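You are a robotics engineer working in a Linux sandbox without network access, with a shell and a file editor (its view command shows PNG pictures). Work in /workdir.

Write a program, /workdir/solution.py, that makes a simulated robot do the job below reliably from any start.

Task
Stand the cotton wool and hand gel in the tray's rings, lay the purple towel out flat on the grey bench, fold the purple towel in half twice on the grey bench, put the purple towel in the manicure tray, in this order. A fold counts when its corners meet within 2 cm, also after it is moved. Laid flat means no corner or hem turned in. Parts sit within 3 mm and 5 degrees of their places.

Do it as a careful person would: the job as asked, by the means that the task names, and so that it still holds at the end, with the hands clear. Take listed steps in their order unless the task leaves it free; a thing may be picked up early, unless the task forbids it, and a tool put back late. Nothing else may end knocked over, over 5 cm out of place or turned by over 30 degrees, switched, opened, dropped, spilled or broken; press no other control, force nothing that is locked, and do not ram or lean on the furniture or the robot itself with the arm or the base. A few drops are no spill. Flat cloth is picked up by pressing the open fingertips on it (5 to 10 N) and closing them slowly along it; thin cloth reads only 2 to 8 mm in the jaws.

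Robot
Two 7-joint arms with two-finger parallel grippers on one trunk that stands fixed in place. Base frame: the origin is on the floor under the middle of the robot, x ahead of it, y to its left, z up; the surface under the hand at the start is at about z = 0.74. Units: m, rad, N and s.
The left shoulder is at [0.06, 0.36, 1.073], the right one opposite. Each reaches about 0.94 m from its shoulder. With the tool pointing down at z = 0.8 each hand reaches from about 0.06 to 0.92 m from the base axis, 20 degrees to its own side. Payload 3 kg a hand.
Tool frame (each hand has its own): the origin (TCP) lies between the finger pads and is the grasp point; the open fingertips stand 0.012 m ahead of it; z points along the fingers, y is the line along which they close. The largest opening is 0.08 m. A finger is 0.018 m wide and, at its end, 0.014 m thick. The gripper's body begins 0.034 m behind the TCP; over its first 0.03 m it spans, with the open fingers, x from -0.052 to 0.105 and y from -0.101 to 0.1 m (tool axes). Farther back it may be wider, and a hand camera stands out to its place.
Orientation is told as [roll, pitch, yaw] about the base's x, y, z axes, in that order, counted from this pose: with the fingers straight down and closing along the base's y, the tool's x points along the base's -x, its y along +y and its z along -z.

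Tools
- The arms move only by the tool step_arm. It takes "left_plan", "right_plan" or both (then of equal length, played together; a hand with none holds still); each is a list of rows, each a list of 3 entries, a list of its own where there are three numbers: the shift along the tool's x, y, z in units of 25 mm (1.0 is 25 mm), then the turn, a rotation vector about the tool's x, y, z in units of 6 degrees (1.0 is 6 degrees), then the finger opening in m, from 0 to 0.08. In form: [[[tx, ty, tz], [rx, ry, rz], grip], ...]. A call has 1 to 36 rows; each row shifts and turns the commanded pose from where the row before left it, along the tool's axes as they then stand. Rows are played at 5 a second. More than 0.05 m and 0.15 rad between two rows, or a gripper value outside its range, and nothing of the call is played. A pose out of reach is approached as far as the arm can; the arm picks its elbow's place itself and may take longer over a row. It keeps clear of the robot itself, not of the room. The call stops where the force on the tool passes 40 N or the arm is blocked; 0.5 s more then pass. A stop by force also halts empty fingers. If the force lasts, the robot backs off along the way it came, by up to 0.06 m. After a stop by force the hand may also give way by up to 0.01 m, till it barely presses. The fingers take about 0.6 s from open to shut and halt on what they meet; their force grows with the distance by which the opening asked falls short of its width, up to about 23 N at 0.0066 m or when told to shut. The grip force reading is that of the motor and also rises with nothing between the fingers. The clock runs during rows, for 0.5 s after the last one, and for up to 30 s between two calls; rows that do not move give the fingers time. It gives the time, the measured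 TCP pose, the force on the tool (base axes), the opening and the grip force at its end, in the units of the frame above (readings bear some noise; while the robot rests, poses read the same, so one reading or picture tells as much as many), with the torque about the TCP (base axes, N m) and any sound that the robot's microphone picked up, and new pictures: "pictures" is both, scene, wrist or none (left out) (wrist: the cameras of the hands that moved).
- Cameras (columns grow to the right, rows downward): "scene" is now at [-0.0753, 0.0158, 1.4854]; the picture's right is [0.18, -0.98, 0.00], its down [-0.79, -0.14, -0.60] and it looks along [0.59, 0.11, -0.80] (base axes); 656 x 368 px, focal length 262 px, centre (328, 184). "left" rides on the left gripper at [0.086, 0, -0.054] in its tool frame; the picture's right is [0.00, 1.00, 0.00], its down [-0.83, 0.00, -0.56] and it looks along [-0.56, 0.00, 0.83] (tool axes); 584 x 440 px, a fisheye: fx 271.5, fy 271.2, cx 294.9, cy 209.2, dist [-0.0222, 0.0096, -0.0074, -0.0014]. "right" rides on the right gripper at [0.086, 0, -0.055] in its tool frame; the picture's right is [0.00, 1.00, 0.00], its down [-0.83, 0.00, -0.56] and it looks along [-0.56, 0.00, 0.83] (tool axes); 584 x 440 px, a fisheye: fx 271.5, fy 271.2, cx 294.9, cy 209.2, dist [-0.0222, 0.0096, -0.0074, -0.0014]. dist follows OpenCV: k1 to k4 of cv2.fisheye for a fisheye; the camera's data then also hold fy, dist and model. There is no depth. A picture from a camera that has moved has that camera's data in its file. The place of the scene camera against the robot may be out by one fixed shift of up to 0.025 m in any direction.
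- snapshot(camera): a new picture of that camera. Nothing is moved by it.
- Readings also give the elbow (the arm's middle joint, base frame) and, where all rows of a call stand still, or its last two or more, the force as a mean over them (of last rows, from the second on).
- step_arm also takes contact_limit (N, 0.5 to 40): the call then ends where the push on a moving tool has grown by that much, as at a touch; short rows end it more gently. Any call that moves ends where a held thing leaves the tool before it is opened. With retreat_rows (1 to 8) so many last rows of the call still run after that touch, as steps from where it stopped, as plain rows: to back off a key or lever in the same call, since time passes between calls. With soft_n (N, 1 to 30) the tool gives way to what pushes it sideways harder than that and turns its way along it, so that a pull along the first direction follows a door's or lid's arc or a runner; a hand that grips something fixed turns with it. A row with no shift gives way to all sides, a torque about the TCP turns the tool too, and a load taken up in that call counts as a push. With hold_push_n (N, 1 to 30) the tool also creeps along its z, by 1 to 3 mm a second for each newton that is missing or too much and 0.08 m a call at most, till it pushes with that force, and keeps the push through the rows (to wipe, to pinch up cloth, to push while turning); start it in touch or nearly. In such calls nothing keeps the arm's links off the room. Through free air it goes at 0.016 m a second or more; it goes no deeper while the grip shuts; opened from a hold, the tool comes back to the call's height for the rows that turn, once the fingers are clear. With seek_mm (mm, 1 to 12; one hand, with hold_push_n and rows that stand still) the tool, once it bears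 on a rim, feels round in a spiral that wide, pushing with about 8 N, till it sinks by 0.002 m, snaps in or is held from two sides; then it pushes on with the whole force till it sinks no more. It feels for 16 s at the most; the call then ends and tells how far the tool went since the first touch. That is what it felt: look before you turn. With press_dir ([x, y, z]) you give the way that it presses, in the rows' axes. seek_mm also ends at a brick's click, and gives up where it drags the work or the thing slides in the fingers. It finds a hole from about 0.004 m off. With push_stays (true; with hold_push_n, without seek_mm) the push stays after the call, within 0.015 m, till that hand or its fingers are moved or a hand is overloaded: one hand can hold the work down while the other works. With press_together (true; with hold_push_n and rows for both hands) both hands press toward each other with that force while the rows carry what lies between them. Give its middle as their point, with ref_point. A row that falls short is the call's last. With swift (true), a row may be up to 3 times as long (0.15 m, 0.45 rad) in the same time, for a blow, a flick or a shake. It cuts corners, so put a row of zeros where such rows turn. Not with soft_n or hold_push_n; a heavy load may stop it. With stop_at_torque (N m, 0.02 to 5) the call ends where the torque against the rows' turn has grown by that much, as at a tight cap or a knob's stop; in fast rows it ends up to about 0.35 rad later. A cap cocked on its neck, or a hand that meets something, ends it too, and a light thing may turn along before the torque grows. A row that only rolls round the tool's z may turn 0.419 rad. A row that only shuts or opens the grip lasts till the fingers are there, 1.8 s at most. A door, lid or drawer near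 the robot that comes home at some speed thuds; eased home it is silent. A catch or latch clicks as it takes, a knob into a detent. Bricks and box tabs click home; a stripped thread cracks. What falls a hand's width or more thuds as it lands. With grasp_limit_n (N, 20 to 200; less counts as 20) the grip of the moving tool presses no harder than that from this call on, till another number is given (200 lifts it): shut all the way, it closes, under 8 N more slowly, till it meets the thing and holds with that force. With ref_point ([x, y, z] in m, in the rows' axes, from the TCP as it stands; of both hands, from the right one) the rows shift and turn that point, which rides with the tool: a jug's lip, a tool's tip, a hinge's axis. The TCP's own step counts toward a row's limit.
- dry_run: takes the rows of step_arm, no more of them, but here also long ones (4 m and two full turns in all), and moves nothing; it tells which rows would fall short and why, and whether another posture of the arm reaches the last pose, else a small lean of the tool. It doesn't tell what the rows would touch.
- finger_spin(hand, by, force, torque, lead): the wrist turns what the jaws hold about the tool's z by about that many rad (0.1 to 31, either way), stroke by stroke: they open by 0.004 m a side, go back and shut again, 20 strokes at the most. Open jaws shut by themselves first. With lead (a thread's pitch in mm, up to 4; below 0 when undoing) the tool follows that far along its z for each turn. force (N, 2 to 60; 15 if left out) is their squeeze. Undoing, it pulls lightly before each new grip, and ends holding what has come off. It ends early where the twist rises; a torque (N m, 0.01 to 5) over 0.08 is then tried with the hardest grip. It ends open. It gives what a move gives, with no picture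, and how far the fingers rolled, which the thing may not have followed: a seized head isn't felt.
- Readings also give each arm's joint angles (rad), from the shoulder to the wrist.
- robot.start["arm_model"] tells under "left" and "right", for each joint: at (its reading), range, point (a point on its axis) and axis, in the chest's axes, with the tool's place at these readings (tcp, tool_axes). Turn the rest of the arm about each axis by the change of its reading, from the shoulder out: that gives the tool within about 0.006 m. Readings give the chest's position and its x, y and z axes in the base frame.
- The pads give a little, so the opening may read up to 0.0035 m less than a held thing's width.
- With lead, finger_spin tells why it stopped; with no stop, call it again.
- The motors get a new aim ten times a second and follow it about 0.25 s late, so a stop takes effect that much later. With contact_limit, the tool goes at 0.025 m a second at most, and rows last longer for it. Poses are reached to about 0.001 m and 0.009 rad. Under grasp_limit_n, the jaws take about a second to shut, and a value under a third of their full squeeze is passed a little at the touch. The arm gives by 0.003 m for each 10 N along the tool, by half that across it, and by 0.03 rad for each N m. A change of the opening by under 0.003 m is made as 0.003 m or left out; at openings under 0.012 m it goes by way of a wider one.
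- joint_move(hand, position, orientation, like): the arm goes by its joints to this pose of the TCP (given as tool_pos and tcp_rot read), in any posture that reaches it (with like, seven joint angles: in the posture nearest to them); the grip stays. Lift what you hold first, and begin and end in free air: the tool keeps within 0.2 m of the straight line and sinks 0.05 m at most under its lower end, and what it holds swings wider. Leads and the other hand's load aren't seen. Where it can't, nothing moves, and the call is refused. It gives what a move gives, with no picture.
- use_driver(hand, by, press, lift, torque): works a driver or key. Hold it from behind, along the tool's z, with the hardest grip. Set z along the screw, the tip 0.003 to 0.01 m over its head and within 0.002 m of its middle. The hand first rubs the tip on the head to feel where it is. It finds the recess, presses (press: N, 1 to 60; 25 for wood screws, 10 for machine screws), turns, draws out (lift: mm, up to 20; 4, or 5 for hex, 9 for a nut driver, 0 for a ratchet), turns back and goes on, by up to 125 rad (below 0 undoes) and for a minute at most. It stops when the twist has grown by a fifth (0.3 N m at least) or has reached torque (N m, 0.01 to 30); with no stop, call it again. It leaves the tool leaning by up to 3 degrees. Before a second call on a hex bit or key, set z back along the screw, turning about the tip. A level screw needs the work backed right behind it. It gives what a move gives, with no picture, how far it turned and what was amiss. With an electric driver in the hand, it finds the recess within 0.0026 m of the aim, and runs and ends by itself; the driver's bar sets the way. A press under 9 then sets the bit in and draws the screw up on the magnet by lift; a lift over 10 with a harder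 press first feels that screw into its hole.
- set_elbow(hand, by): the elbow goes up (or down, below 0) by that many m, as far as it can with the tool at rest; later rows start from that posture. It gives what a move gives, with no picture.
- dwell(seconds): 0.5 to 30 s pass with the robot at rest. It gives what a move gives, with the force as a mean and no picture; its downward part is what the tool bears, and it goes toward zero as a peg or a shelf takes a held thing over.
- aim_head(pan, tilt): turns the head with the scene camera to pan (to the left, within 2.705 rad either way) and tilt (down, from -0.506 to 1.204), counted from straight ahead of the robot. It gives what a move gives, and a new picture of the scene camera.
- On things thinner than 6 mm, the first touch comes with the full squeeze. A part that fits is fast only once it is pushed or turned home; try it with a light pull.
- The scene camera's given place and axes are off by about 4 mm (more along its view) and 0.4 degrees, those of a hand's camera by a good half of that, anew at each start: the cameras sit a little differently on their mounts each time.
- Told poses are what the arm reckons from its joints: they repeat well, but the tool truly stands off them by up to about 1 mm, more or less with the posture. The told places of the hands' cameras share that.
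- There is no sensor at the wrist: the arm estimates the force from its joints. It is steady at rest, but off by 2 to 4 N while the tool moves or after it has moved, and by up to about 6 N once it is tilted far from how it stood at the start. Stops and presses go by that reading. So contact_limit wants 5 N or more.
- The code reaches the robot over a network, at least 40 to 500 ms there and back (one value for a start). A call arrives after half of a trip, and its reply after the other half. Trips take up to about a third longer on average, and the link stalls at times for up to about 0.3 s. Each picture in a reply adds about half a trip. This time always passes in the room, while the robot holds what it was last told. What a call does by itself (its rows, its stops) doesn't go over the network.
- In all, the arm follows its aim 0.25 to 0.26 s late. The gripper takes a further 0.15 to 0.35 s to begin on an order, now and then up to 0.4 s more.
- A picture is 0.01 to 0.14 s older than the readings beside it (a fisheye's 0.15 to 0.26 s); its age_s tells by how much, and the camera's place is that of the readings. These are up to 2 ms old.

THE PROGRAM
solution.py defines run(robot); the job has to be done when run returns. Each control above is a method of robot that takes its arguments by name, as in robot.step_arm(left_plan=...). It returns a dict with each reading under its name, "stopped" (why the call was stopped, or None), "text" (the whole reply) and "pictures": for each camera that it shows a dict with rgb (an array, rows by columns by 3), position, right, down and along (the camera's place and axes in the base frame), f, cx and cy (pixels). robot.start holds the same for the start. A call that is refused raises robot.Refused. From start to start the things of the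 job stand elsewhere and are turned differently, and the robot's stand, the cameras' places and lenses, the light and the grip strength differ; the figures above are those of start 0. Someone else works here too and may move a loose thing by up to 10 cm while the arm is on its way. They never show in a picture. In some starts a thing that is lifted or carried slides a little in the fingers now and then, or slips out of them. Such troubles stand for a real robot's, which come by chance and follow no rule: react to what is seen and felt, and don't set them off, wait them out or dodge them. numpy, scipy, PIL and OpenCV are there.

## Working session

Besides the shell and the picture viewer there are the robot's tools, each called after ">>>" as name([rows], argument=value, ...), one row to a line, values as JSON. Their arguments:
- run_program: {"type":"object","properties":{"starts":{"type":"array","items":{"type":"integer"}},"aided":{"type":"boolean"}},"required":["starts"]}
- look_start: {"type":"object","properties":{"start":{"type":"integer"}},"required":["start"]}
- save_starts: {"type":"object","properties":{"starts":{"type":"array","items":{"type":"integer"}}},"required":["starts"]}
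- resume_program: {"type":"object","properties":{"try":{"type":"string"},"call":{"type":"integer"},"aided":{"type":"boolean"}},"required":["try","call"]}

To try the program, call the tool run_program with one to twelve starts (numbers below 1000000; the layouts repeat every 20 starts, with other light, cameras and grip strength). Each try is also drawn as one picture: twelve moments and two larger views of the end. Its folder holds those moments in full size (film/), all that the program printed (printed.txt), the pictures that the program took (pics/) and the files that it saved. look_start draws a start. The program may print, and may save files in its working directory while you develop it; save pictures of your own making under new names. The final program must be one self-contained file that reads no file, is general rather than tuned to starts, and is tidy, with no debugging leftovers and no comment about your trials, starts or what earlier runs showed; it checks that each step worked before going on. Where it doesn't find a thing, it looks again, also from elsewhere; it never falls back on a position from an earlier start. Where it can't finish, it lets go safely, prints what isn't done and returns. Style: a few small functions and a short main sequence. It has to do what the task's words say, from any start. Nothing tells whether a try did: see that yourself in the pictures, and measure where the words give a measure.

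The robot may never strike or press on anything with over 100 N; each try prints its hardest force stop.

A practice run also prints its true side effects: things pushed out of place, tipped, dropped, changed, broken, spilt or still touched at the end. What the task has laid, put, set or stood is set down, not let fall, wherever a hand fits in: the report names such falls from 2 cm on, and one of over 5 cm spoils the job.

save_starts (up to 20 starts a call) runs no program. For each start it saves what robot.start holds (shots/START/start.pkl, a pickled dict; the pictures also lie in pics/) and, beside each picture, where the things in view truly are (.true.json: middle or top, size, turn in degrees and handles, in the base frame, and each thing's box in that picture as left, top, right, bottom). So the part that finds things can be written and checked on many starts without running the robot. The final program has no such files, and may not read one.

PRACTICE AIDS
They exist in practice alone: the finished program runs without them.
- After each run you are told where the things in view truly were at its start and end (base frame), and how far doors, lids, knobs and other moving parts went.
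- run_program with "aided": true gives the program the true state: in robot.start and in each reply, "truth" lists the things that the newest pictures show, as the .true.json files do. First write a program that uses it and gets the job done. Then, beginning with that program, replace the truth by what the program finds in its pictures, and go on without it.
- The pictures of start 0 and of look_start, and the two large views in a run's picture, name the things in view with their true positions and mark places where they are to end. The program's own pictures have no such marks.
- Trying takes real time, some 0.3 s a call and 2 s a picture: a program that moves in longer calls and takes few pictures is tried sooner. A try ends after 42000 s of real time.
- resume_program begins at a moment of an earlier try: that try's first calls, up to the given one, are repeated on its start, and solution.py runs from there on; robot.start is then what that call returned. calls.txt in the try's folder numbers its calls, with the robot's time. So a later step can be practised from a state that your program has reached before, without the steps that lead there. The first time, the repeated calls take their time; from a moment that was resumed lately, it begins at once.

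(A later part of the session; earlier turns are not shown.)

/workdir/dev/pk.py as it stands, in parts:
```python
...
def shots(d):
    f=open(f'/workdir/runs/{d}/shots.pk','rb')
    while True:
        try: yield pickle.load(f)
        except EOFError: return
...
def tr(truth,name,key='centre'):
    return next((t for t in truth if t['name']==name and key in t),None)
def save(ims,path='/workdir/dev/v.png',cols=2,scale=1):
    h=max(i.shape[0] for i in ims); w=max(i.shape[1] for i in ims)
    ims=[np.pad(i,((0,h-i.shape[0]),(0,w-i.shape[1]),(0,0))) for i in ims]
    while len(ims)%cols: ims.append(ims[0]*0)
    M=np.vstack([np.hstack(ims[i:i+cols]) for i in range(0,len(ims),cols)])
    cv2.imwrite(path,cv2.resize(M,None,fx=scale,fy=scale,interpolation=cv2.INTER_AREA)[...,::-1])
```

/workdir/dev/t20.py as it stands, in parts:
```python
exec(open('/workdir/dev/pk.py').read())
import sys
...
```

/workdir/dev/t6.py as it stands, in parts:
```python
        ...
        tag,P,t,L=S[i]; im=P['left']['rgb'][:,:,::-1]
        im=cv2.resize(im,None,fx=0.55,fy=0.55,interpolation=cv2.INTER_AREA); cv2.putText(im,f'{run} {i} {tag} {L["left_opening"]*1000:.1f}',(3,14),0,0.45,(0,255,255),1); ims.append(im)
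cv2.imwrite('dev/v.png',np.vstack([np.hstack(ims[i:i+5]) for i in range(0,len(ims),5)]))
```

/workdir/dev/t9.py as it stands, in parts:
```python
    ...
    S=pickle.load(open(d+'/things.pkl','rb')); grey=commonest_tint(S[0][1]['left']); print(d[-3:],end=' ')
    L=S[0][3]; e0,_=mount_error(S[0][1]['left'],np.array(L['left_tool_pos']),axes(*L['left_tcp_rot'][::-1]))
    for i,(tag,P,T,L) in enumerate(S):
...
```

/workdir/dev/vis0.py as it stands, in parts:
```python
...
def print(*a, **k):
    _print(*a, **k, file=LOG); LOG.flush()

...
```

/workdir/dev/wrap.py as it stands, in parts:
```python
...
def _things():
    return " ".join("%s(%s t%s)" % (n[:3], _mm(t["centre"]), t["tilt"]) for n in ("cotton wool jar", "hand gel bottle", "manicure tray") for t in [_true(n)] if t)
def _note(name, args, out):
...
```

```bash
cd /workdir; python3 dev/L.py 025 towel 160 162 163 164 166 168| cut -c1-1500
```

```text
start160 38 free_lane -126 mounts -15 -1 4 / -25 10 50 | 44 pinch o 37 56 | 48 FLAT open 1.00 top 10 z 3 3 3 5 | 49 as T size 440 278 deg 4 blunt 6 2 3 1 err -6 0, 0 1, -2 -2, -6 0 | 54 pinch o 68 60 | 57 F1 top 22 near -4 0 far -1 -2 | 58 as T size 451 138 deg 4 blunt 2 0 4 1 err -1 1, -2 -135, 11 -132, 0 0 | 61 o 79 | 64 F2 top 40 z 13 21 3 9 MAX 16 -16 2, -10 -1, -11 2 | 65 as T size 228 143 deg 4 | 67 stk 528 -70 deg 5 size 248 145 | 72 SLIDE top 40 z 13 22 3 10 MAX 16 5 16, 1 9, 4 11 | 73 stk 513 52 deg -93 size 246 144 | 78 pinch o 183 | 81 DRAW top 44 z 18 25 7 14 MAX 15 6 14, 1 3, 3 4 | 83 stk 543 378 deg -94 size 247 146 | END 196s cot(394 314 778) han(385 195 788) man(489 246 750) top 44 z 18 25 7 14 MAX 15 6 14, 1 3, 3 4
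start162 37 free_lane -223 mounts 22 13 7 / 41 1 -35 | 43 pinch o 35 46 | 47 FLAT open 1.00 top 13 z 5 4 3 5 | 48 as T size 438 279 deg -4 blunt 5 3 3 2 err -3 -3, 0 -3, -4 -5, -2 1 | 53 pinch o 58 43 | 56 F1 top 22 near -8 1 far 0 -5 | 57 as T size 454 138 deg -3 blunt 2 2 3 4 err -4 0, -14 -136, -4 -130, 4 1 | 60 o 78 | 63 F2 top 42 z 12 20 3 9 MAX 18 -11 4, -18 -2, -17 -2 | 64 as T size 231 146 deg -2 | 66 stk 576 -148 deg -1 size 255 148 | 71 SLIDE top 42 z 11 20 3 9 MAX 19 5 13, -1 19, -1 17 | 72 stk 576 -43 deg -94 size 254 146 | 77 pinch o 130 | 77 SB the towel is not in the fingers | 77 DRAW SB the towel is not in the fingers | 80 let_go cot(466 220 778) han(453 101 788) man(559 149 750) | 82 stk 572 -40 deg -94 size 249 145 | 87 pinch o 139 | 87 SB the towel is not in the fingers | 87 DRAW SB the towel is not in the fingers | 90 let_go cot(466 220 778) han(453 101 788) man(559 149 750) | 92 stk 572 -38 deg -94 size 249 145 | 97 pinch o 136 | 97 SB the towel is not in the fingers | 97 DRAW SB the towel is not in the fingers | 100 let_go cot(466 220 778) han(453 101 788) man(559 149 750) | 102 stk 573 -37 deg -96 size 248 146 | 107 pinch o 139 | 107 SB the towel is not in the fingers | 107 DRAW SB the towel is not in the fingers | 110 let_go cot(466 220 778) han(453 101 788) man(559 149 750) | 112 stk 571 -36 deg -96 size 247 146 | 117 pinch o 139 | 117 SB the towel is not in the fingers | 117 DRAW SB the towel is not in the fingers | 120 let_go cot(466 220 778) han(45
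start163 31 free_lane -58 mounts 59 2 -1 / -19 13 10 | 37 pinch o 41 34 | 41 FLAT open 1.00 top 13 z 3 7 8 8 | 42 as T size 439 279 deg -5 blunt 1 3 3 2 err -4 -10, 0 -1, 0 -6, 1 1 | 47 pinch o 56 56 | 50 F1 top 22 near -6 7 far 2 -6 | 51 as T size 454 139 deg -3 blunt 3 0 3 4 err 2 2, -19 -126, -6 -125, 5 5 | 54 o 76 | 57 F2 top 40 z 8 22 3 10 MAX 18 -12 9, -18 3, -16 3 | 58 as T size 230 147 deg -2 | 60 stk 548 26 deg -2 size 252 149 | 64 SLIDE top 38 z 8 22 3 10 MAX 18 -11 11, -18 5, -16 5 | 65 stk 685 248 deg -8 size 250 149 | 70 pinch o 169 | 73 DRAW top 53 z 11 26 7 13 MAX 17 -11 13, -17 3, -16 3 | 75 stk 392 275 deg -1 size 212 162 | END 177s cot(573 400 778) han(454 413 788) man(504 308 750) top 53 z 11 26 7 13 MAX 17 -11 13, -17 3, -16 3
start164 30 free_lane -107 mounts 3 -8 20 / 28 -25 -17 | 36 pinch o 28 76 | 40 FLAT open 0.92 top 16 z 3 3 3 8 | 41 as F size 412 288 deg 1 blunt 4 1 1 2 err -27 -1, -33 -3, -5 0, -2 -1 | 46 pinch o 44 28 | 50 FLAT open 0.93 top 14 z 3 3 3 5 | 51 as F size 408 283 deg -2 blunt 2 2 1 1 err -29 1, -35 -3, -2 -1, -4 -1 | 56 pinch o 60 84 | 60 FLAT open 0.91 top 18 z 10 14 9 7 | 61 as F size 406 282 deg -3 blunt 11 2 2 6 err -4 -4, -1 -3, 28 -4, 33 -3 | 66 pinch o 48 64 | 70 FLAT open 0.91 top 18 z 11 12 9 7 | 71 as F size 409 281 deg -2 blunt 3 1 0 2 err -5 1, -1 -3, 21 1, 24 1 | 76 pinch o 32 32 | 80 FLAT open 0.92 top 11 z 3 3 3 7 | 81 as F size 404 285 deg -2 blunt 3 2 1 2 err -33 4, -31 -3, -5 -1, -3 -3 | 86 pinch o 48 28 | 90 FLAT open 1.00 top 9 z 3 3 3 4 | 91 as T size 437 279 deg -0 blunt 5 3 2 3 err -2 0, -2 0, -3 -1, -2 1 | 96 pinch o 44 44 | 99 F1 top 26 near -12 -7 far 5 -10 | 100 as T size 456 140 deg 0 blunt 2 4 3 5 err -5 0, -4 -132, 3 -125, 5 -1 | 103 o 68 | 106 F2 top 46 z 5 18 3 8 MAX 19 -5 -3, -19 -2, -14 -5 | 107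 as T size 233 146 deg 2 | 109 stk 538 -32 deg 4 size 258 147 | 113 SLIDE top 45 z 6 19 3 8 MAX 20 -7 1, -20 1, -16 -2 | 114 stk 660 201 deg -6 size 258 146 | 119 pinch o 144 | 119 SB the towel is not in the fingers | 119 DRAW SB the towel is not in the fingers | 122 let_go cot(541 349 778) han(421 354 788) man(477 251 750) | 124 stk 663 199 deg -6 size 248 143 | 129 pinch o 164 | 132 DRAW top 50 z 16 25 7 13 MAX 21 -10 -2, 7 -5, -14 -3 | 134 stk 372 
start166 32 free_lane -201 mounts 17 7 28 / 21 17 -6 | 38 pinch o 32 32 | 42 FLAT open 0.91 top 11 z 3 3 3 6 | 43 as F size 407 284 deg -1 blunt 1 6 2 3 err -29 -1, -37 -4, -5 0, -2 -1 | 48 pinch o 42 35 | 52 FLAT open 1.00 top 7 z 3 3 3 5 | 53 as T size 438 278 deg -3 blunt 5 4 1 4 err -2 -2, 0 -3, -2 -2, -1 0 | 58 pinch o 53 53 | 61 F1 top 25 near -9 -7 far 5 -8 | 62 as T size 457 139 deg -1 blunt 3 2 1 8 err -5 -2, -6 -132, -2 -128, 7 0 | 65 o 63 | 68 F2 top 41 z 3 20 3 8 MAX 25 -6 -1, -25 -1, -20 -3 | 69 as T size 232 145 deg 1 | 71 stk 544 -120 deg 0 size 256 147 | 75 SLIDE top 40 z 3 20 3 8 MAX 26 -8 2, -26 2, -20 -1 | 76 stk 742 126 deg -3 size 255 146 | 81 pinch o 140 | 81 SB the towel is not in the fingers | 81 DRAW SB the towel is not in the fingers | 84 let_go cot(614 264 778) han(495 261 788) man(557 162 750) | 86 stk 744 126 deg -5 size 246 147 | 91 pinch o 133 | 91 SB the towel is not in the fingers | 91 DRAW SB the towel is not in the fingers | 94 let_go cot(614 264 778) han(495 261 788) man(557 162 750) | 96 stk 749 130 deg -7 size 251 148 | 100 SLIDE top 38 z 3 20 3 8 MAX 26 -8 1, -26 1, -20 -1 | 101 stk 744 127 deg -1 size 250 144 | 106 pinch o 133 | 106 SB the towel is not in the fingers | 106 DRAW SB the towel is not in the fingers | 109 let_go cot(614 264 778) han(495 261 788) man(557 162 750) | 111 stk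 756 128 deg -2 size 253 148 | 116 pinch o 129 | 116 SB the towel is not in the fingers | 116 DRAW SB the towel is not in the fingers | 119 let_go cot(614 
start168 32 free_lane -121 mounts 12 9 -16 / -12 -16 42 | 38 pinch o 31 35 | 42 FLAT open 0.93 top 11 z 3 3 3 8 | 43 as F size 407 285 deg -1 blunt 1 2 1 2 err -31 0, -34 -5, -2 -4, -7 -5 | 48 pinch o 43 27 | 52 FLAT open 1.00 top 8 z 3 3 3 4 | 53 as T size 437 278 deg -2 blunt 6 3 2 4 err -5 -2, 0 -3, -4 -2, -1 -1 | 58 pinch o 55 62 | 61 F1 top 23 near -7 -5 far 4 -8 | 62 as T size 456 139 deg -0 blunt 2 1 2 4 err 2 4, -9 -133, -3 -126, 5 0 | 65 o 78 | 68 F2 top 42 z 6 19 3 8 MAX 20 -7 -1, -20 -1, -17 -3 | 69 as T size 231 147 deg 1 | 71 stk 539 -48 deg 2 size 251 149 | 75 SLIDE top 41 z 5 20 3 8 MAX 20 -10 2, -20 -2, -17 -3 | 76 stk 686 230 deg 6 size 250 148 | 81 pinch o 140 | 81 SB the towel is not in the fingers | 81 DRAW SB the towel is not in the fingers | 84 let_go cot(541 351 778) han(422 332 788) man(497 242 750) | 86 stk 684 231 deg 4 size 247 145 | 91 pinch o 140 | 91 SB the towel is not in the fingers | 91 DRAW SB the towel is not in the fingers | 94 let_go cot(541 351 778) han(422 332 788) man(497 242 750) | 96 stk 683 234 deg 2 size 245 145 | 101 pinch o 137 | 101 SB the towel is not in the fingers | 101 DRAW SB the towel is not in the fingers | 104 let_go cot(541 351 778) han(422 332 788) man(497 242 750) | 106 stk 686 238 deg -1 size 245 144 | 110 SLIDE top 39 z 6 20 3 8 MAX 20 -10 3, -20 -1, -17 -3 | 111 stk 689 234 deg 5 size 246 144 | 116 pinch o 140 | 116 SB the towel is not in the fingers | 116 DRAW SB the towel is not in the fingers | 119 let_go cot(541
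```

```bash
cd /workdir; python3 dev/L.py 025 things | cut -c1-900
```

```text
start160 6 take o 51.8 yaw -140 | 13 carry n 7 slid 1 | 15 seat at 0 0 2 | 17 stand cot(394 314 778) han(429 487 784) man(489 246 750) | 23 take o 32.4 yaw 40 | 33 carry n 10 slid 0 | 35 seat at 1 1 3 | 37 stand cot(394 314 778) han(385 195 788) man(489 246 750)
start162 6 take o 51.9 yaw -140 | 12 carry n 6 slid 1 | 14 seat at 0 0 2 | 16 stand cot(466 220 778) han(403 398 784) man(559 149 750) | 22 take o 31.9 yaw 40 | 32 carry n 10 slid 0 | 34 seat at 0 0 2 | 36 stand cot(466 220 778) han(453 101 788) man(559 149 750)
start163 6 take o 51.9 yaw -110 | 12 carry n 6 slid 0 | 14 seat at 0 0 3 | 16 stand cot(573 400 778) han(411 505 784) man(504 308 750) | 22 take o 31.6 yaw 0 | 26 carry n 4 slid -1 | touch | 28 seat at 0 -1 5 | 30 stand cot(573 400 778) han(454 413 788) man(504 308 750)
start164 6 take o 51.2 yaw -120 | 11 carry n 5 slid 0 | 13 seat at 0 0 2 | 15 stand cot(541 349 778) han(425 469 784) man(477 251 750) | 21 take o 32.0 yaw 0 | 25 carry n 4 slid 0 | 27 seat at 0 0 4 | 29 stand cot(541 349 778) han(421 354 788) man(477 251 750)
start165 6 take o 51.7 yaw -130 | STOP 12 carry the held thing left the tool | 12 carry SB stopped in row 7 (left hand): the held thing left the tool; the comman | 15 let_go cot(441 536 766 t90) han(418 482 784) man(454 253 750) | 20 let_go cot(441 536 766 t90) han(418 482 784) man(454 253 750) | 25 let_go cot(441 536 766 t90) han(418 482 784) man(454 253 750) | 30 let_go cot(441 536 766 t90) han(418 482 784) man(454 253 750) | 35 let_go cot(441 536 766 t90) han(418 482 784) man(454 253 750) | 40 let_go cot(441 536 766 t90) han(418 482 784) man(454 253 750) | 44 let_go cot(441 536 766 t90) han(418 482 784) man(454 253 750) | 48 let_go cot(441 536 766 t90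) han(418 482 784) man(454 253 750) | 48 stand SB jar is not to be found upright, or its ring not at all | 49 let_go cot(441 536 766 t90) han(418 482 784) man(454 253 750) | END 145s cot(441 536 766 t90) han(418 482 784) man(454 253 750) 
start166 6 take o 51.4 yaw 10 | 12 carry n 6 slid -1 | 14 seat at 0 0 4 | 16 stand cot(614 264 778) han(409 373 784) man(557 162 750) | 22 take o 31.8 yaw 0 | 27 carry n 5 slid 0 | 29 seat at 0 0 3 | 31 stand cot(614 264 778) han(495 261 788) man(557 162 750)
start168 6 take o 51.5 yaw -120 | 12 carry n 6 slid 0 | 14 seat at 1 0 2 | 16 stand cot(541 351 778) han(431 454 784) man(497 242 750) | 22 take o 32.0 yaw 0 | 27 carry n 5 slid -1 | touch | 29 seat at 0 0 4 | 31 stand cot(541 351 778) han(422 332 788) man(497 242 750)
start169 6 take o 51.8 yaw -160 | 10 carry n 4 slid -1 | touch | 12 seat at 0 0 3 | 14 stand cot(503 340 778) han(418 471 784) man(438 243 750) | 20 take o 31.1 yaw -0 | 25 carry n 5 slid -1 | touch | 27 seat at 0 0 3 | 29 stand cot(503 340 778) han(384 346 788) man(438 243 750)
start171 6 take o 52.1 yaw -140 | 11 carry n 5 slid 0 | 13 seat at 0 -1 3 | 15 stand cot(494 344 778) han(409 493 784) man(438 243 750) | 21 take o 31.6 yaw 0 | 26 carry n 5 slid 0 | touch | 28 seat at 0 -1 4 | 30 stand cot(494 344 778) han(374 340 788) man(438 243 750)
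start174 6 take o 51.7 yaw -140 | 11 carry n 5 slid -1 | 13 seat at 0 0 3 | 15 stand cot(544 468 778) han(422 596 784) man(492 364 750) | 21 take o 31.1 yaw 0 | 26 carry n 5 slid 0 | 28 seat at 0 0 3 | 30 stand cot(544 468 778) han(425 461 788) man(492 364 750)
start177 6 take o 51.8 yaw -150 | 7 carry SB jar slipped | touch | 10 let_go cot(508 424 774) han(409 426 784) man(476 200 750) | 16 take o 51.3 yaw -150 | 26 carry n 10 slid 1 | 28 seat at 0 0 3 | 31 stand cot(416 101 778) han(409 426 784) man(476 200 750) | 38 take o 31.3 yaw -130 | STOP 45 carry the held thing left the tool | 45 carry SB stopped in row 3 (left hand): the held thing left the tool; the comman | touch | 48 let_go cot(416 101 778) han(495 211 788) man(476 200 750) | 55 take o 31.3 yaw -130 | 59 carry n 4 slid 0 | 61 seat at 1 0 4 | 64 stand cot(416 101 778) han(536 102 788) man(476 201 750)
start179 4 take SB jar has been moved | 6 let_go cot(580 453 774) han(404 452 784) man(481 247 750) | 12 take o 52.0 yaw -10 | 16 carry n 4 slid -1 | touch | 18 seat at 0 -1 4 | 20 stand cot(525 355 778) han(404 452 784) man(481 247 750) | 26 take o 32.0 yaw 0 | 30 carry n 4 slid -1 | 32 seat at 0 0 5 | 34 stand cot(525 355 778) han(408 337 788) man(481 247 750)
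```

```bash
cd /workdir; ls runs/025_start165 runs/025_start165/film; cat runs/025_start165/calls.txt | head -20 | cut -c1-200; cat dev/pk.py; cat dev/x0.py; ls dev
```

```text
runs/025_start165:
calls.txt
film
film.png
log.txt
pics
printed.txt
shots.pk
solution.py

runs/025_start165/film:
00_0s.png
01_15s.png
02_28s.png
03_40s.png
04_54s.png
05_66s.png
06_81s.png
07_96s.png
08_111s.png
09_126s.png
10_142s.png
11_150s.png
1 3.1 s step_arm
2 6.3 s step_arm
3 9.6 s step_arm
4 15.3 s step_arm
5 19.5 s step_arm
6 21.9 s step_arm
7 23.8 s step_arm
8 25.6 s step_arm
9 27.5 s step_arm
10 29.3 s step_arm
11 31.9 s step_arm
12 34.6 s step_arm
13 38.0 s step_arm
14 40.4 s step_arm
15 42.5 s step_arm
16 48.0 s step_arm
17 50.8 s step_arm
18 54.3 s step_arm
19 57.9 s step_arm
20 60.2 s step_arm
# helper: load the stream of shots of a run
import pickle, numpy as np, cv2
exec(open('/workdir/dev/clean.py').read())
def shots(d):
    f=open(f'/workdir/runs/{d}/shots.pk','rb')
    while True:
        try: yield pickle.load(f)
        except EOFError: return
class R0: pass
def arms_at(d, want):
    """yields (tag, arms, truth) with calibrations made as in the run"""
    r=R0(); r.start={}; A=Arms(r)
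    for tag,pics,truth,rd in shots(d):
        A.now=dict(rd,pictures=pics)
        fn=tag.split()[1]
        if 'left' in pics and 'left' not in A.grey: A.picture('left')
        if fn=='free_lane' and 'right' not in A.grey: A.picture('right')
        if want(tag): yield tag,A,truth
def tr(truth,name,key='centre'):
    return next((t for t in truth if t['name']==name and key in t),None)
def save(ims,path='/workdir/dev/v.png',cols=2,scale=1):
    h=max(i.shape[0] for i in ims); w=max(i.shape[1] for i in ims)
    ims=[np.pad(i,((0,h-i.shape[0]),(0,w-i.shape[1]),(0,0))) for i in ims]
    while len(ims)%cols: ims.append(ims[0]*0)
    M=np.vstack([np.hstack(ims[i:i+cols]) for i in range(0,len(ims),cols)])
    cv2.imwrite(path,cv2.resize(M,None,fx=scale,fy=scale,interpolation=cv2.INTER_AREA)[...,::-1])

TRAYS = np.array([[0.489, 0.246], [0.558, 0.272], [0.559, 0.149], [0.504, 0.308], [0.477, 0.251], [0.454, 0.253], [0.557, 0.162], [0.534, 0.255], [0.497, 0.242], [0.438, 0.243], [0.464, 0.257], [0.438, 0.243], [0.466, 0.263], [0.433, 0.148], [0.492, 0.364], [0.491, 0.269], [0.485, 0.268], [0.476, 0.2], [0.509, 0.267], [0.481, 0.247]])
def _layout(robot):
    c = next(t for t in robot.start["truth"] if t["name"] == "manicure tray" and "centre" in t)["centre"][:2]
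    return int(np.argmin(np.linalg.norm(TRAYS - c, axis=1)))
def _K(): return np.array(_true("purple towel")["own_corners"])
def _rel(way):
    K = _K(); d = K[[3, 0, 1], :2] - K[2, :2]
    return "a %s c %s M %d" % (_mm(d @ way), _mm(d @ left_of(way)), 1000 * np.linalg.norm(K[:, None, :2] - K[None, :, :2], axis=2).max())
J.sh
L.py
S.sh
S2.sh
base.py
clean.py
cloth1.py
cloth2.py
cloth3.py
cloth4.py
cloth5.py
cloth6.py
crop.py
e1.py
e10.py
e11.py
e12.py
e13.py
e14.py
e15.py
e2.py
e3.py
e4.py
e5.py
e6.py
e7.py
e8.py
e9.py
ed.py
fake.py
fake2.py
lay.py
lib0.py
lib1.py
m0.png
m1.png
m2.png
m3.png
mk.sh
mont.py
p1_geo.py
p2_arms.py
p3_see.py
p4_stand.py
p5_towel.py
p6_main.py
pk.py
sh.py
shots.py
stand1.py
surveys.pkl
t1.py
t10.py
t11.py
t12.py
t13.py
t14.py
t15.py
t16.py
t17.py
t18.py
t19.py
t2.py
t20.py
t3.py
t4.py
t5.py
t6.py
t7.py
t8.py
t9.py
v.png
v2.png
vis0.py
vis1.py
vis2.py
wrap.py
x0.py
x1.py
```

```bash
cd /workdir; cat > dev/t21.py <<'E'
exec(open('/workdir/dev/pk.py').read())
ims=[]
for tag,pics,truth,rd in shots('025_start165'):
    n=int(tag.split()[0])
    if n in (6,7,9,10,11,12,16,17):
        im=pics['left']['rgb'].copy(); cv2.putText(im,tag,(5,20),0,0.6,(255,0,0),2); ims.append(im)
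        print(tag,np.round(rd['left_tool_pos'],3),rd['left_opening'],tr(truth,'cotton wool jar'))
save(ims,cols=4,scale=0.6)
E
python3 dev/t21.py | cut -c1-330
```

```text
6 take [0.508 0.51  0.782] 0.0517 {'name': 'cotton wool jar', 'centre': [0.508, 0.511, 0.774], 'size': [0.052, 0.052, 0.068], 'yaw': -89.0, 'tilt': 0, 'foot_top_z': [0.74, 0.808]}
7 carry [0.508 0.51  0.809] 0.0517 {'name': 'cotton wool jar', 'centre': [0.508, 0.51, 0.802], 'size': [0.052, 0.052, 0.068], 'yaw': -89.0, 'tilt': 0, 'foot_top_z': [0.768, 0.836]}
9 carry [0.521 0.434 0.808] 0.0517 {'name': 'cotton wool jar', 'centre': [0.521, 0.434, 0.801], 'size': [0.052, 0.052, 0.068], 'yaw': -89.0, 'tilt': 0, 'foot_top_z': [0.767, 0.835]}
10 carry [0.527 0.396 0.808] 0.0517 {'name': 'cotton wool jar', 'centre': [0.527, 0.396, 0.8], 'size': [0.052, 0.052, 0.068], 'yaw': -89.0, 'tilt': 0, 'foot_top_z': [0.766, 0.834]}
11 carry [0.533 0.358 0.809] 0.0494 {'name': 'cotton wool jar', 'centre': [0.542, 0.366, 0.788], 'size': [0.052, 0.052, 0.068], 'yaw': -75.0, 'tilt': 21, 'foot_top_z': [0.743, 0.832]}
16 survey [0.531 0.333 1.057] 0.0798 {'name': 'cotton wool jar', 'centre': [0.441, 0.536, 0.766], 'size': [0.052, 0.052, 0.068], 'yaw': -163.0, 'tilt': 90, 'foot_top_z': [0.729, 0.802]}
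17 survey [0.41  0.414 1.056] 0.0798 {'name': 'cotton wool jar', 'centre': [0.441, 0.536, 0.766], 'size': [0.052, 0.052, 0.068], 'yaw': -163.0, 'tilt': 90, 'foot_top_z': [0.729, 0.802]}
```

View /workdir/dev/v.png

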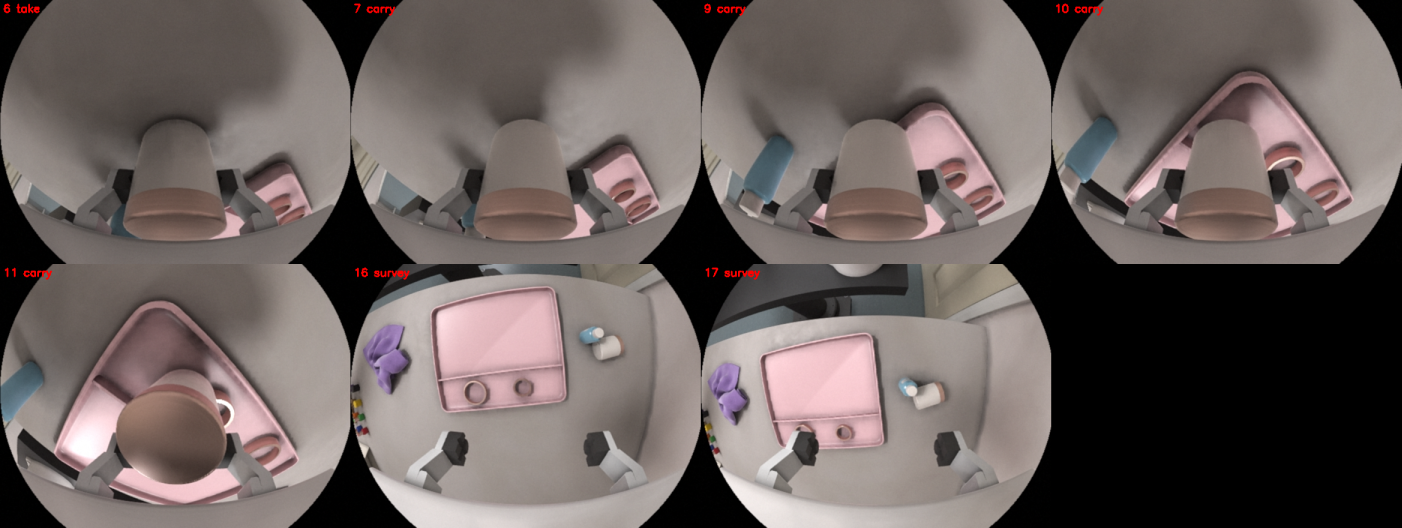

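```bash
cd /workdir; python3 dev/L.py 025 towel 169 171 174 177 179 | sed 's/free_lane[^|]*|//; s/ blunt[^|]*|/|/g; s/[0-9]* SB the towel is not in the fingers | [0-9]* DRAW SB the towel is not in the fingers | [0-9]* let_go[^|]*|/X/g' | cut -c1-1300; cat dev/t19.py; diff <(sed -n '/^def lay_flat/,/^def slide_stack/p' runs/024_start160/solution.py 2>/dev/null || ls runs | grep 024) <(sed -n '/^def lay_flat/,/^def slide_stack/p' dev/p5_towel.py)
```

```text
start169 30  36 pinch o 42 25 | 40 FLAT open 1.00 top 10 z 3 9 3 6 | 41 as T size 440 279 deg -5| 46 pinch o 42 42 | 49 F1 top 24 near -8 -3 far 5 -14 | 50 as T size 458 139 deg -3| 53 o 87 | 56 F2 top 48 z 15 23 3 10 MAX 17 -16 -1, -16 6, -10 -3 | 57 as T size 233 146 deg -2 | 59 stk 540 -38 deg -2 size 260 148 | 63 SLIDE top 47 z 15 22 3 10 MAX 17 -17 2, -15 7, -10 -2 | 64 stk 616 193 deg -6 size 258 146 | 69 pinch o 154 | 72 DRAW top 48 z 20 26 7 14 MAX 14 -14 5, -3 4, -3 -2 | 74 stk 299 212 deg -6 size 248 153 | END 177s cot(503 340 778) han(384 346 788) man(438 243 750) top 48 z 20 26 7 14 MAX 14 -14 5, -3 4, -3 -2
start171 31  37 pinch o 30 38 | 41 FLAT open 1.00 top 12 z 3 3 3 6 | 42 as T size 440 277 deg 2| 47 pinch o 43 43 | 50 F1 top 21 near -6 3 far 0 -5 | 51 as T size 451 140 deg 2| 54 o 78 | 57 F2 top 41 z 13 21 3 11 MAX 15 -15 5, -11 4, -12 4 | 58 as T size 227 145 deg 2 | 60 stk 520 -50 deg 3 size 248 146 | 64 SLIDE top 40 z 13 21 3 11 MAX 17 -15 8, -11 5, -11 5 | 65 stk 620 208 deg -2 size 246 146 | 70 pinch o 138 | X 75 stk 639 208 deg -1 size 240 151 | 80 pinch o 149 | X 85 stk 656 211 deg -4 size 232 152 | 89 SLIDE top 44 z 13 22 3 13 MAX 16 -15 6, -8 7, -7 6 | 90 stk 623 208 deg -1 size 242 144 | 95 pinch o 162 | 98 DRAW top 48 z 17 26 7 17 MAX 17 -16 8, -6 7, -7 5 | 100 stk 313 187 deg 7 size 231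 161 | END 240s cot(494 344 778) han(374 340 788) man(438 243 750) top 48 z 17 26 7 17 MAX 17 -16 8, -6 7, -7 5
start174 31  37 pinch o 39 44 | 41 FLAT open 1.00 top 15 z 5 4 3 12 | 42 as T size 438 277 deg 1| 47 pinch o 44 44 | 50 F1 top 23 near -8 -3 far 7 -17 | 51 as T size 458 139 deg 2| 54 o 76 | 57 F2 top 47 z 12 18 3 8 MAX 27 -8 -4, -27 4, -20 -8 | 58 as T size 236 146 deg 2 | 60 stk 547 56 deg 2 size 268 149 | 64 SLIDE top 44 z 11 19 3 8 MAX 27 -10 -2, -27 6, -21 -7 | 65 stk 677 335 deg -3 size 265 147 | 70 pinch o 147 | X 75 stk 692 333 deg -2 size 260 148 | 80 pinch o 140 | X 85 stk 704 334 deg -4 size 257 146 | 89 SLIDE top 47 z 13 20 3 8 MAX 26 -13 -2, -26 6, -19 -7 | 90 stk 680 332 deg 2 size 259 145 | 95 pinch o 131 | X 100 stk 689 334 deg 0 size 257 143 | 105 pinch o 131 | X 110 stk 700 335 deg -1 size 258 143 | 115 pinch o 131 | X 120 stk 713 335 deg -1 size 258 144 | 124 SLIDE top 48 z 11 18 3 8 MAX 30 -14 -2, -30 7, -21 -6 | 125 stk 679 336 deg 2 size 258 143 | 130 pinch o 129 | X 134 let_go cot(544 468 778) han(425 461 788) man(492 364 750) | END 295s cot(544 468 778) han(425 461 788) man(492 364 750) top 48 z 11 18 3 8 MAX 32 -15 -3, -31 8, -21 -5
start177 65  71 pinch o 41 43 | 75 FLAT open 1.00 top 12 z 3 4 3 3 | 76 as T size 439 278 deg 1| 81 pinch o 54 62 | 84 F1 top 25 near -6 -6 far 3 -2 | 85 as T size 455 139 deg 1| 88 o 84 | 91 F2 top 43 z 14 22 3 10 MAX 20 -17 -2, -20 -4, -17 -1 | 92 as T size 232 145 deg 2 | 94 stk 544 -90 deg 3 size 249 148 | 98 SLIDE top 42 z 13 22 3 10 MAX 19 -17 2, -19 -1, -16 2 | 99 stk 659 245 deg -5 size 251 145 | STOP 103 pinch the held thing left the tool | 103 pinch SB stopped in row 3 (left hand): the held thing left the tool; the comman | 103 DRAW SB stopped in row 3 (left hand): the held thing left the tool; the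 comman | 106 let_go cot(416 101 778) han(536 102 788) man(476 201 750) | 108 stk 660 246 deg -5 size 247 144 | 113 pinch o 165 | 116 DRAW top 45 z 16 25 7 13 MAX 18 -14 2, -18 -3, -17 0 | 118 stk 347 245 deg 2 size 232 153 | END 317s cot(416 101 778) han(536 102 788) man(476 201 750) top 45 z 16 25 7 13 MAX 18 -14 2, -18 -3, -17 0
start179 35  41 pinch o 27 40 | 45 FLAT open 0.94 top 22 z 3 3 3 15 | 46 as F size 422 293 deg 3| 51 pinch o 43 40 | 55 FLAT open 1.00 top 9 z 3 3 3 9 | 56 as T size 438 279 deg -1| 61 pinch o 59 43 | 64 F1 top 23 near -10 -2 far -2 -5 | 65 as T size 453 140 deg 0| 68 o 81 | 71 F2 top 42 z 13 23 3 10 MAX 11 -11 1, -6 5, -8 3 | 72 as T size 227 143 deg -0 | 74 stk 530 -48 deg 0 size 250 144 | 78 SLIDE top 40 z 13 22 3 10 MAX 12 -12 1, -6 4, -9 3 | 79 stk 670 236 deg 3 size 247 144 | 84 pinch o 151 | 87 DRAW top 54 z 19 27 7 13 MAX 28 -12 4, 16 7, -3 3 | 89 stk 364 190 deg 6 size 233 157 | END 231s cot(525 355 778) han(408 337 788) man(481 247 750) top 54 z 19 27 7 13 MAX 28 -12 4, 16 7, -3 3
exec(open('/workdir/dev/pk.py').read())
import glob,re
ims=[]
for d in sorted(glob.glob('/workdir/runs/02[34]_*')):
    log=open(d+'/log.txt').read(); d=d.split('/')[-1]
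    m=re.search(r'(\d+) \d+s fold_lengthwise.*\n(\d+) .*\n\d+ \d+s expect_cloth o (\d+)',log)
    if not m: continue
    for tag,A,T in arms_at(d,lambda t:t.split()[0]==m.group(2)):
        cam=A.picture('right'); K=np.array(tr(T,'purple towel')['own_corners'])
        o=towel_in(cam,K[:,:2].mean(0),BENCH+0.007)
        near,nc,fc,far=rectangle(o); al=unit(fc-nc); line=nc+0.092*left_of(al)
        start=line+((near-line)@al+0.042)*al if d[:3]=='024' else line+0.036*al
        e=o[np.abs((o-line)@left_of(al))<0.003]; e=((e-K[1,:2])@al).min()
        print(d,'o',m.group(3),'start-c1 %d across %d c0-c1 %d edge-c1 %d z0 %d'%((start-K[1,:2])@al*1000,(start-K[1,:2])@left_of(al)*1000,(K[0]-K[1])[:2]@al*1000,e*1000,K[0,2]*1000-740))
        if d in('024_start164','024_start166','024_start174','024_start161'):
            l=np.arange(-.1,.1,.0005); c=K[1]-[0,.07,0]; g=np.stack(np.broadcast_arrays(c[0]-l[:,None]*.7+.03,c[1]-l,0.747),-1)
            u,v=np.float32(project(cam,g)); ims.append(cv2.remap(cam['rgb'],u,v,cv2.INTER_CUBIC))
save(ims,cols=4,scale=.75)
1,12c1,79
< 024_start161
< 024_start163
< 024_start164
< 024_start166
< 024_start167
< 024_start168
< 024_start170
< 024_start172
< 024_start173
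< 024_start174
< 024_start175
< 024_start176
---
> def lay_flat(arms, corners, lane):
>     """Lifts the towel by two corners till it hangs free, and lays it down taut, away from the robot."""
>     grips = {}
>     for hand, (tip, hem, side) in zip(HANDS, corners):
>         inward = left_of(hem) * np.sign(left_of(hem) @ side)
>         grips[hand] = tip + 0.016 * hem, inward, jaws_along(inward, MID_YAW[hand])
>     arms.travel({hand: reachable(hand, at(tip, CLEAR), R) for hand, (tip, _, R) in grips.items()})
>     pinch(arms, grips)
>     expect_cloth(arms, HANDS)
> 
>     def together(way, half=0.119, **options):
>         arms.move({hand: [reachable(hand, np.array([x, lane + y, z]), jaws_along(X, MID_YAW[hand]), X, 0.26)
>                           for x, z in way] for hand, y in zip(HANDS, (half, -half))}, **options)
> 
>     together([(0.44, 0.88), (0.38, 1.05), (0.27, 1.18)], 0.113, speed=0.17, ease=5, rest=5)
>     together([(0.29, 1.16), (0.35, 1.125), (0.43, 1.08), (0.52, 1.0), (0.61, 0.88), (0.675, 0.79), (0.70, 0.77),
>               (0.725, 0.765)], 0.117, speed=0.15, ease=3)
>     arms.move({hand: [(None, None, 0.035)] for hand in HANDS})
>     together([(0.76, 0.766), (0.775, 0.79), (0.72, 0.88)], speed=0.1)
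> 
> 
> def arc(start, end, z, squash):
>     """Points on a flattened half circle from start over to end, so that the cloth stays slack."""
>     middle, half = (start + end) / 2, (end - start) / 2
>     return [at(middle - half * k * np.cos(a), z + np.linalg.norm(half) * k * np.sin(a)) for a, k in zip(ARC, squash)]
> 
> 
> def fold_lengthwise(arms, outline):
>     """Takes the two right corners over to the left ones, the left hand near and the right hand far."""
>     near_left, near_right, far_right, far_left = rectangle(outline)
>     along = unit(far_left + far_right - near_left - near_right)
>     over, depth = left_of(along), 0.042
>     grips = {"left": (near_right + 0.018 * along, over, jaws_along(over, 0)),
>              "right": (far_right - 0.018 * along, over, jaws_along(over, np.pi))}
>     ends = {"left": near_left + 0.028 * along - 0.049 * over, "right": far_left - 0.013 * along - 0.04 * over}
>     arms.move({"left": [([0.38, near_right[1] + 0.3, 0.9], axes(-0.5)), (at(grips["left"][0] + 0.05 * over, CLEAR), grips["left"][2])],
>                "right": [(at(grips["right"][0], 0.9), axes(2.4)), (at(grips["right"][0] + 0.02 * over, CLEAR), grips["right"][2])]})
>     pinch(arms, grips, span=depth + 0.01, depth=depth)
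>     expect_cloth(arms, HANDS)
> 
>     def pose(hand, p, grip=None):
>         return *reachable(hand, p, grips[hand][2], along, 0.24), grip
> 
>     arms.move({hand: [pose(hand, p) for p in arc(grips[hand][0] + depth * over, end, 0.76, (0.97, 0.92, 0.9, 0.94, 0.98, 1))]
>                + [pose(hand, at(end, 0.767))] for hand, end in ends.items()}, speed=0.12, ease=2)
>     arms.play({hand: [pose(hand, at(end + over * (opening - 0.004) / 2, 0.767), opening)
>                       for opening in (0.016, 0.028, 0.04, 0.05, 0.05, 0.05)] for hand, end in ends.items()})
>     brush = [(0.023, 0.773, 0.05), (0.068, 0.773, 0.03), (0.072, 0.8, 0.03), (0.02, 0.88, 0.03)]
>     arms.move({hand: [pose(hand, at(end + s * over, z), grip) for s, z, grip in brush] for hand, end in ends.items()}, speed=0.08)
> 
> 
> def fold_across(arms, outline):
>     """Takes the strip's near end over to its far end."""
>     _, near_crease, far_crease, far = rectangle(outline)
>     along, depth, span, lean = unit(far_crease - near_crease), 0.04, 0.048, 0.1
>     line = near_crease + 0.092 * left_of(along)
>     ahead, aside = ((outline - line) @ way for way in (along, left_of(along)))
>     start = line + (ahead[np.abs(aside) < 0.01].min() + depth) * along
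>     end = line + ((far - line) @ along - 0.044) * along
>     hand = nearer_hand(end)
>     R = jaws_along(along, MID_YAW[hand])
>     S = leaned(R, along, lean)
> 
>     def closing(opening):
>         p = at(start, BENCH + 0.0065) - at(along * np.cos(lean), np.sin(lean)) * opening / 2 - FINGERTIP * S[:, 2]
>         return p, S, opening * (opening > 0.0125)
> 
>     arms.travel({hand: (closing(span)[0] + 0.025 * UP, S, span)})
>     arms.move({hand: [closing(span)]}, speed=0.05)
>     arms.play({hand: [closing(opening) for opening in [*np.linspace(span, 0.008, 8)[1:], 0.008, 0.008]]})
>     expect_cloth(arms, [hand], 0.005)
>     way = zip([*arc(start, end, 0.765, (0.95, 0.87, 0.88, 0.94, 0.98, 1)), at(end, 0.778)], (lean, 0.08, 0.04, 0, 0, 0, 0))
>     arms.move({hand: [reachable(hand, p, leaned(R, along, tilt), X, 0.24) for p, tilt in way]}, speed=0.14, ease=2)
>     arms.move({hand: [(at(end + 0.012 * along, 0.778), R, 0.04)]}, speed=0.02, rest=1)
>     brush = [(0.07, 0.778), (0.082, 0.803), (0.02, 0.9)]
>     arms.move({hand: [reachable(hand, at(end + s * along, z), R, X) for s, z in brush]}, speed=0.08)
> 
> 
> def slide_stack(arms, crease, way, goal, outward):
```

```bash
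cd /workdir; for r in 023 024; do f=$(ls -d runs/${r}_* | head -1); grep -n "together(" -A1 $f/solution.py | cut -c1-170; done; grep -h "lay_flat open" runs/023_*/log.txt runs/024_*/log.txt | cut -d' ' -f4-12 | tr '\n' '|'; echo; grep -n "1\.1[5-9]\|1\.2" dev/cloth6.py dev/cloth5.py | cut -c1-220; cat dev/x1.py | head -50
```

```text
581:    def together(way, **options):
582-        arms.move({hand: [reachable(hand, np.array([x, lane + y, z]), jaws_along(X, MID_YAW[hand]), X, 0.26)
--
585:    together([(0.44, 0.88), (0.38, 1.05), (0.27, 1.195)], speed=0.17, ease=5, rest=5)
586:    together([(0.285, 1.175), (0.345, 1.135), (0.43, 1.08), (0.52, 1.0), (0.61, 0.88), (0.675, 0.79), (0.70, 0.77),
587-              (0.725, 0.765)], speed=0.15, ease=3)
--
589:    together([(0.76, 0.766), (0.775, 0.79), (0.72, 0.88)], speed=0.1)
590-
588:    def together(way, **options):
589-        arms.move({hand: [reachable(hand, np.array([x, lane + y, z]), jaws_along(X, MID_YAW[hand]), X, 0.26)
--
592:    together([(0.44, 0.88), (0.38, 1.05), (0.27, 1.195)], speed=0.17, ease=5, rest=5)
593:    together([(0.285, 1.175), (0.345, 1.135), (0.43, 1.08), (0.52, 1.0), (0.61, 0.88), (0.675, 0.79), (0.70, 0.77),
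594-              (0.725, 0.765)], speed=0.15, ease=3)
--
596:    together([(0.76, 0.766), (0.775, 0.79), (0.72, 0.88)], speed=0.1)
597-
open 1.00 top 9 z 5 3 3 8|open 1.00 top 13 z 5 4 3 5|open 1.00 top 12 z 3 5 3 8|open 1.00 top 7 z 3 5 3 6|open 1.00 top 12 z 3 3 3 8|open 1.00 top 11 z 3 3 3 10|open 1.00 top 13 z 3 4 3 11|open 1.00 top 14 z 5 4 3 12|open 1.00 top 11 z 5 4 3 7|open 1.00 top 9 z 3 4 3 6|open 1.00 top 12 z 5 3 3 8|open 1.00 top 14 z 5 4 3 3|open 0.94 top 11 z 3 3 3 7|open 0.88 top 29 z 8 19 3 6|open 0.92 top 13 z 3 3 3 7|open 1.00 top 9 z 3 3 3 5|open 0.33 top 49 z 3 3 3 13|open 1.00 top 9 z 3 6 3 7|open 0.33 top 46 z 3 3 7 3|open 1.00 top 11 z 3 3 3 6|open 1.00 top 14 z 5 4 3 12|open 1.00 top 10 z 3 3 3 10|open 1.00 top 12 z 3 4 3 9|open 1.00 top 14 z 5 4 3 6|open 1.00 top 11 z 3 3 3 6|open 1.00 top 19 z 5 3 3 19|
dev/cloth5.py:16:    D = 0.07 + 1.15 * (z0 - 0.03 - zend)

TRAYS = np.array([[0.489, 0.246], [0.558, 0.272], [0.559, 0.149], [0.504, 0.308], [0.477, 0.251], [0.454, 0.253], [0.557, 0.162], [0.534, 0.255], [0.497, 0.242], [0.438, 0.243], [0.464, 0.257], [0.438, 0.243], [0.466, 0.263], [0.433, 0.148], [0.492, 0.364], [0.491, 0.269], [0.485, 0.268], [0.476, 0.2], [0.509, 0.267], [0.481, 0.247]])
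def _layout(robot):
    c = next(t for t in robot.start["truth"] if t["name"] == "manicure tray" and "centre" in t)["centre"][:2]
    return int(np.argmin(np.linalg.norm(TRAYS - c, axis=1)))
def _K(): return np.array(_true("purple towel")["own_corners"])
def _rel(way):
    K = _K(); d = K[[3, 0, 1], :2] - K[2, :2]
    return "a %s c %s M %d" % (_mm(d @ way), _mm(d @ left_of(way)), 1000 * np.linalg.norm(K[:, None, :2] - K[None, :, :2], axis=2).max())
_stow = stow
COMBOS = [(m, z) for z in (0.762, 0.759) for m in (0.018, 0.04, 0.029, 0.052)]
def _trial(arms, near, way, margin, z):
    crease, way, size = look_at_stack(arms, near, way)
    span, R, r0 = 0.06, jaws_along(way, -np.pi / 2), _rel(way)
    mid = crease + (margin + span / 2) * way
    frm = (_K()[2, :2] - mid) @ way
    arms.travel({"left": reachable("left", at(mid, CLEAR), R)})
    o = pinch(arms, {"left": (mid, way, R)}, z, span, span / 2, sweep=False)
    def pose(s, z, grip=None): return *reachable("left", at(mid + s * way, z), R, way), grip
    arms.move({"left": [pose(-0.01, 0.795), pose(-0.035, 0.825), pose(-0.07, 0.81), pose(-0.085, 0.785), pose(-0.07, 0.772)]}, speed=0.07, ease=2)
    arms.play({"left": [pose(-0.062 - opening / 2, 0.772, opening) for opening in [*np.linspace(0.016, span, 7)[1:], span, span]]})
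    arms.move({"left": [pose(-0.095, 0.81), pose(-0.07, 0.88)]}, speed=0.1, pictures="wrist")
    _log("TRIAL m%d z%d from%d o%.1f" % (margin * 1000, z * 1000, frm * 1000, o * 1000), r0, ">", _rel(way))
    return crease + 0.04 * way, way
def stow(arms, near, tray):
    global MARGIN, PZ
    k, way = [1, 3, 4, 6, 7, 8, 10, 12, 13, 14, 15, 16, 17, 18, 19, 0, 2, 5, 9, 11].index(_layout(arms.robot)), X
    for j in range(2):
        try: near, way = _trial(arms, near, way, *COMBOS[(k + 3 * j) % 8])
        except Setback as e: _log("TRIAL failed", COMBOS[(k + 3 * j) % 8], str(e)[:80]); let_go(arms)
    MARGIN, PZ = COMBOS[(k + 6) % 8]; _log("TRIAL real", MARGIN, PZ)
    _stow(arms, near, tray); _log("TRIAL end", _rel(unit(_K()[2, :2] - tray.place(WELL_PLACE)) @ (lambda o: np.outer(o, o))(left_of(tray.way)) / 0.85))
```

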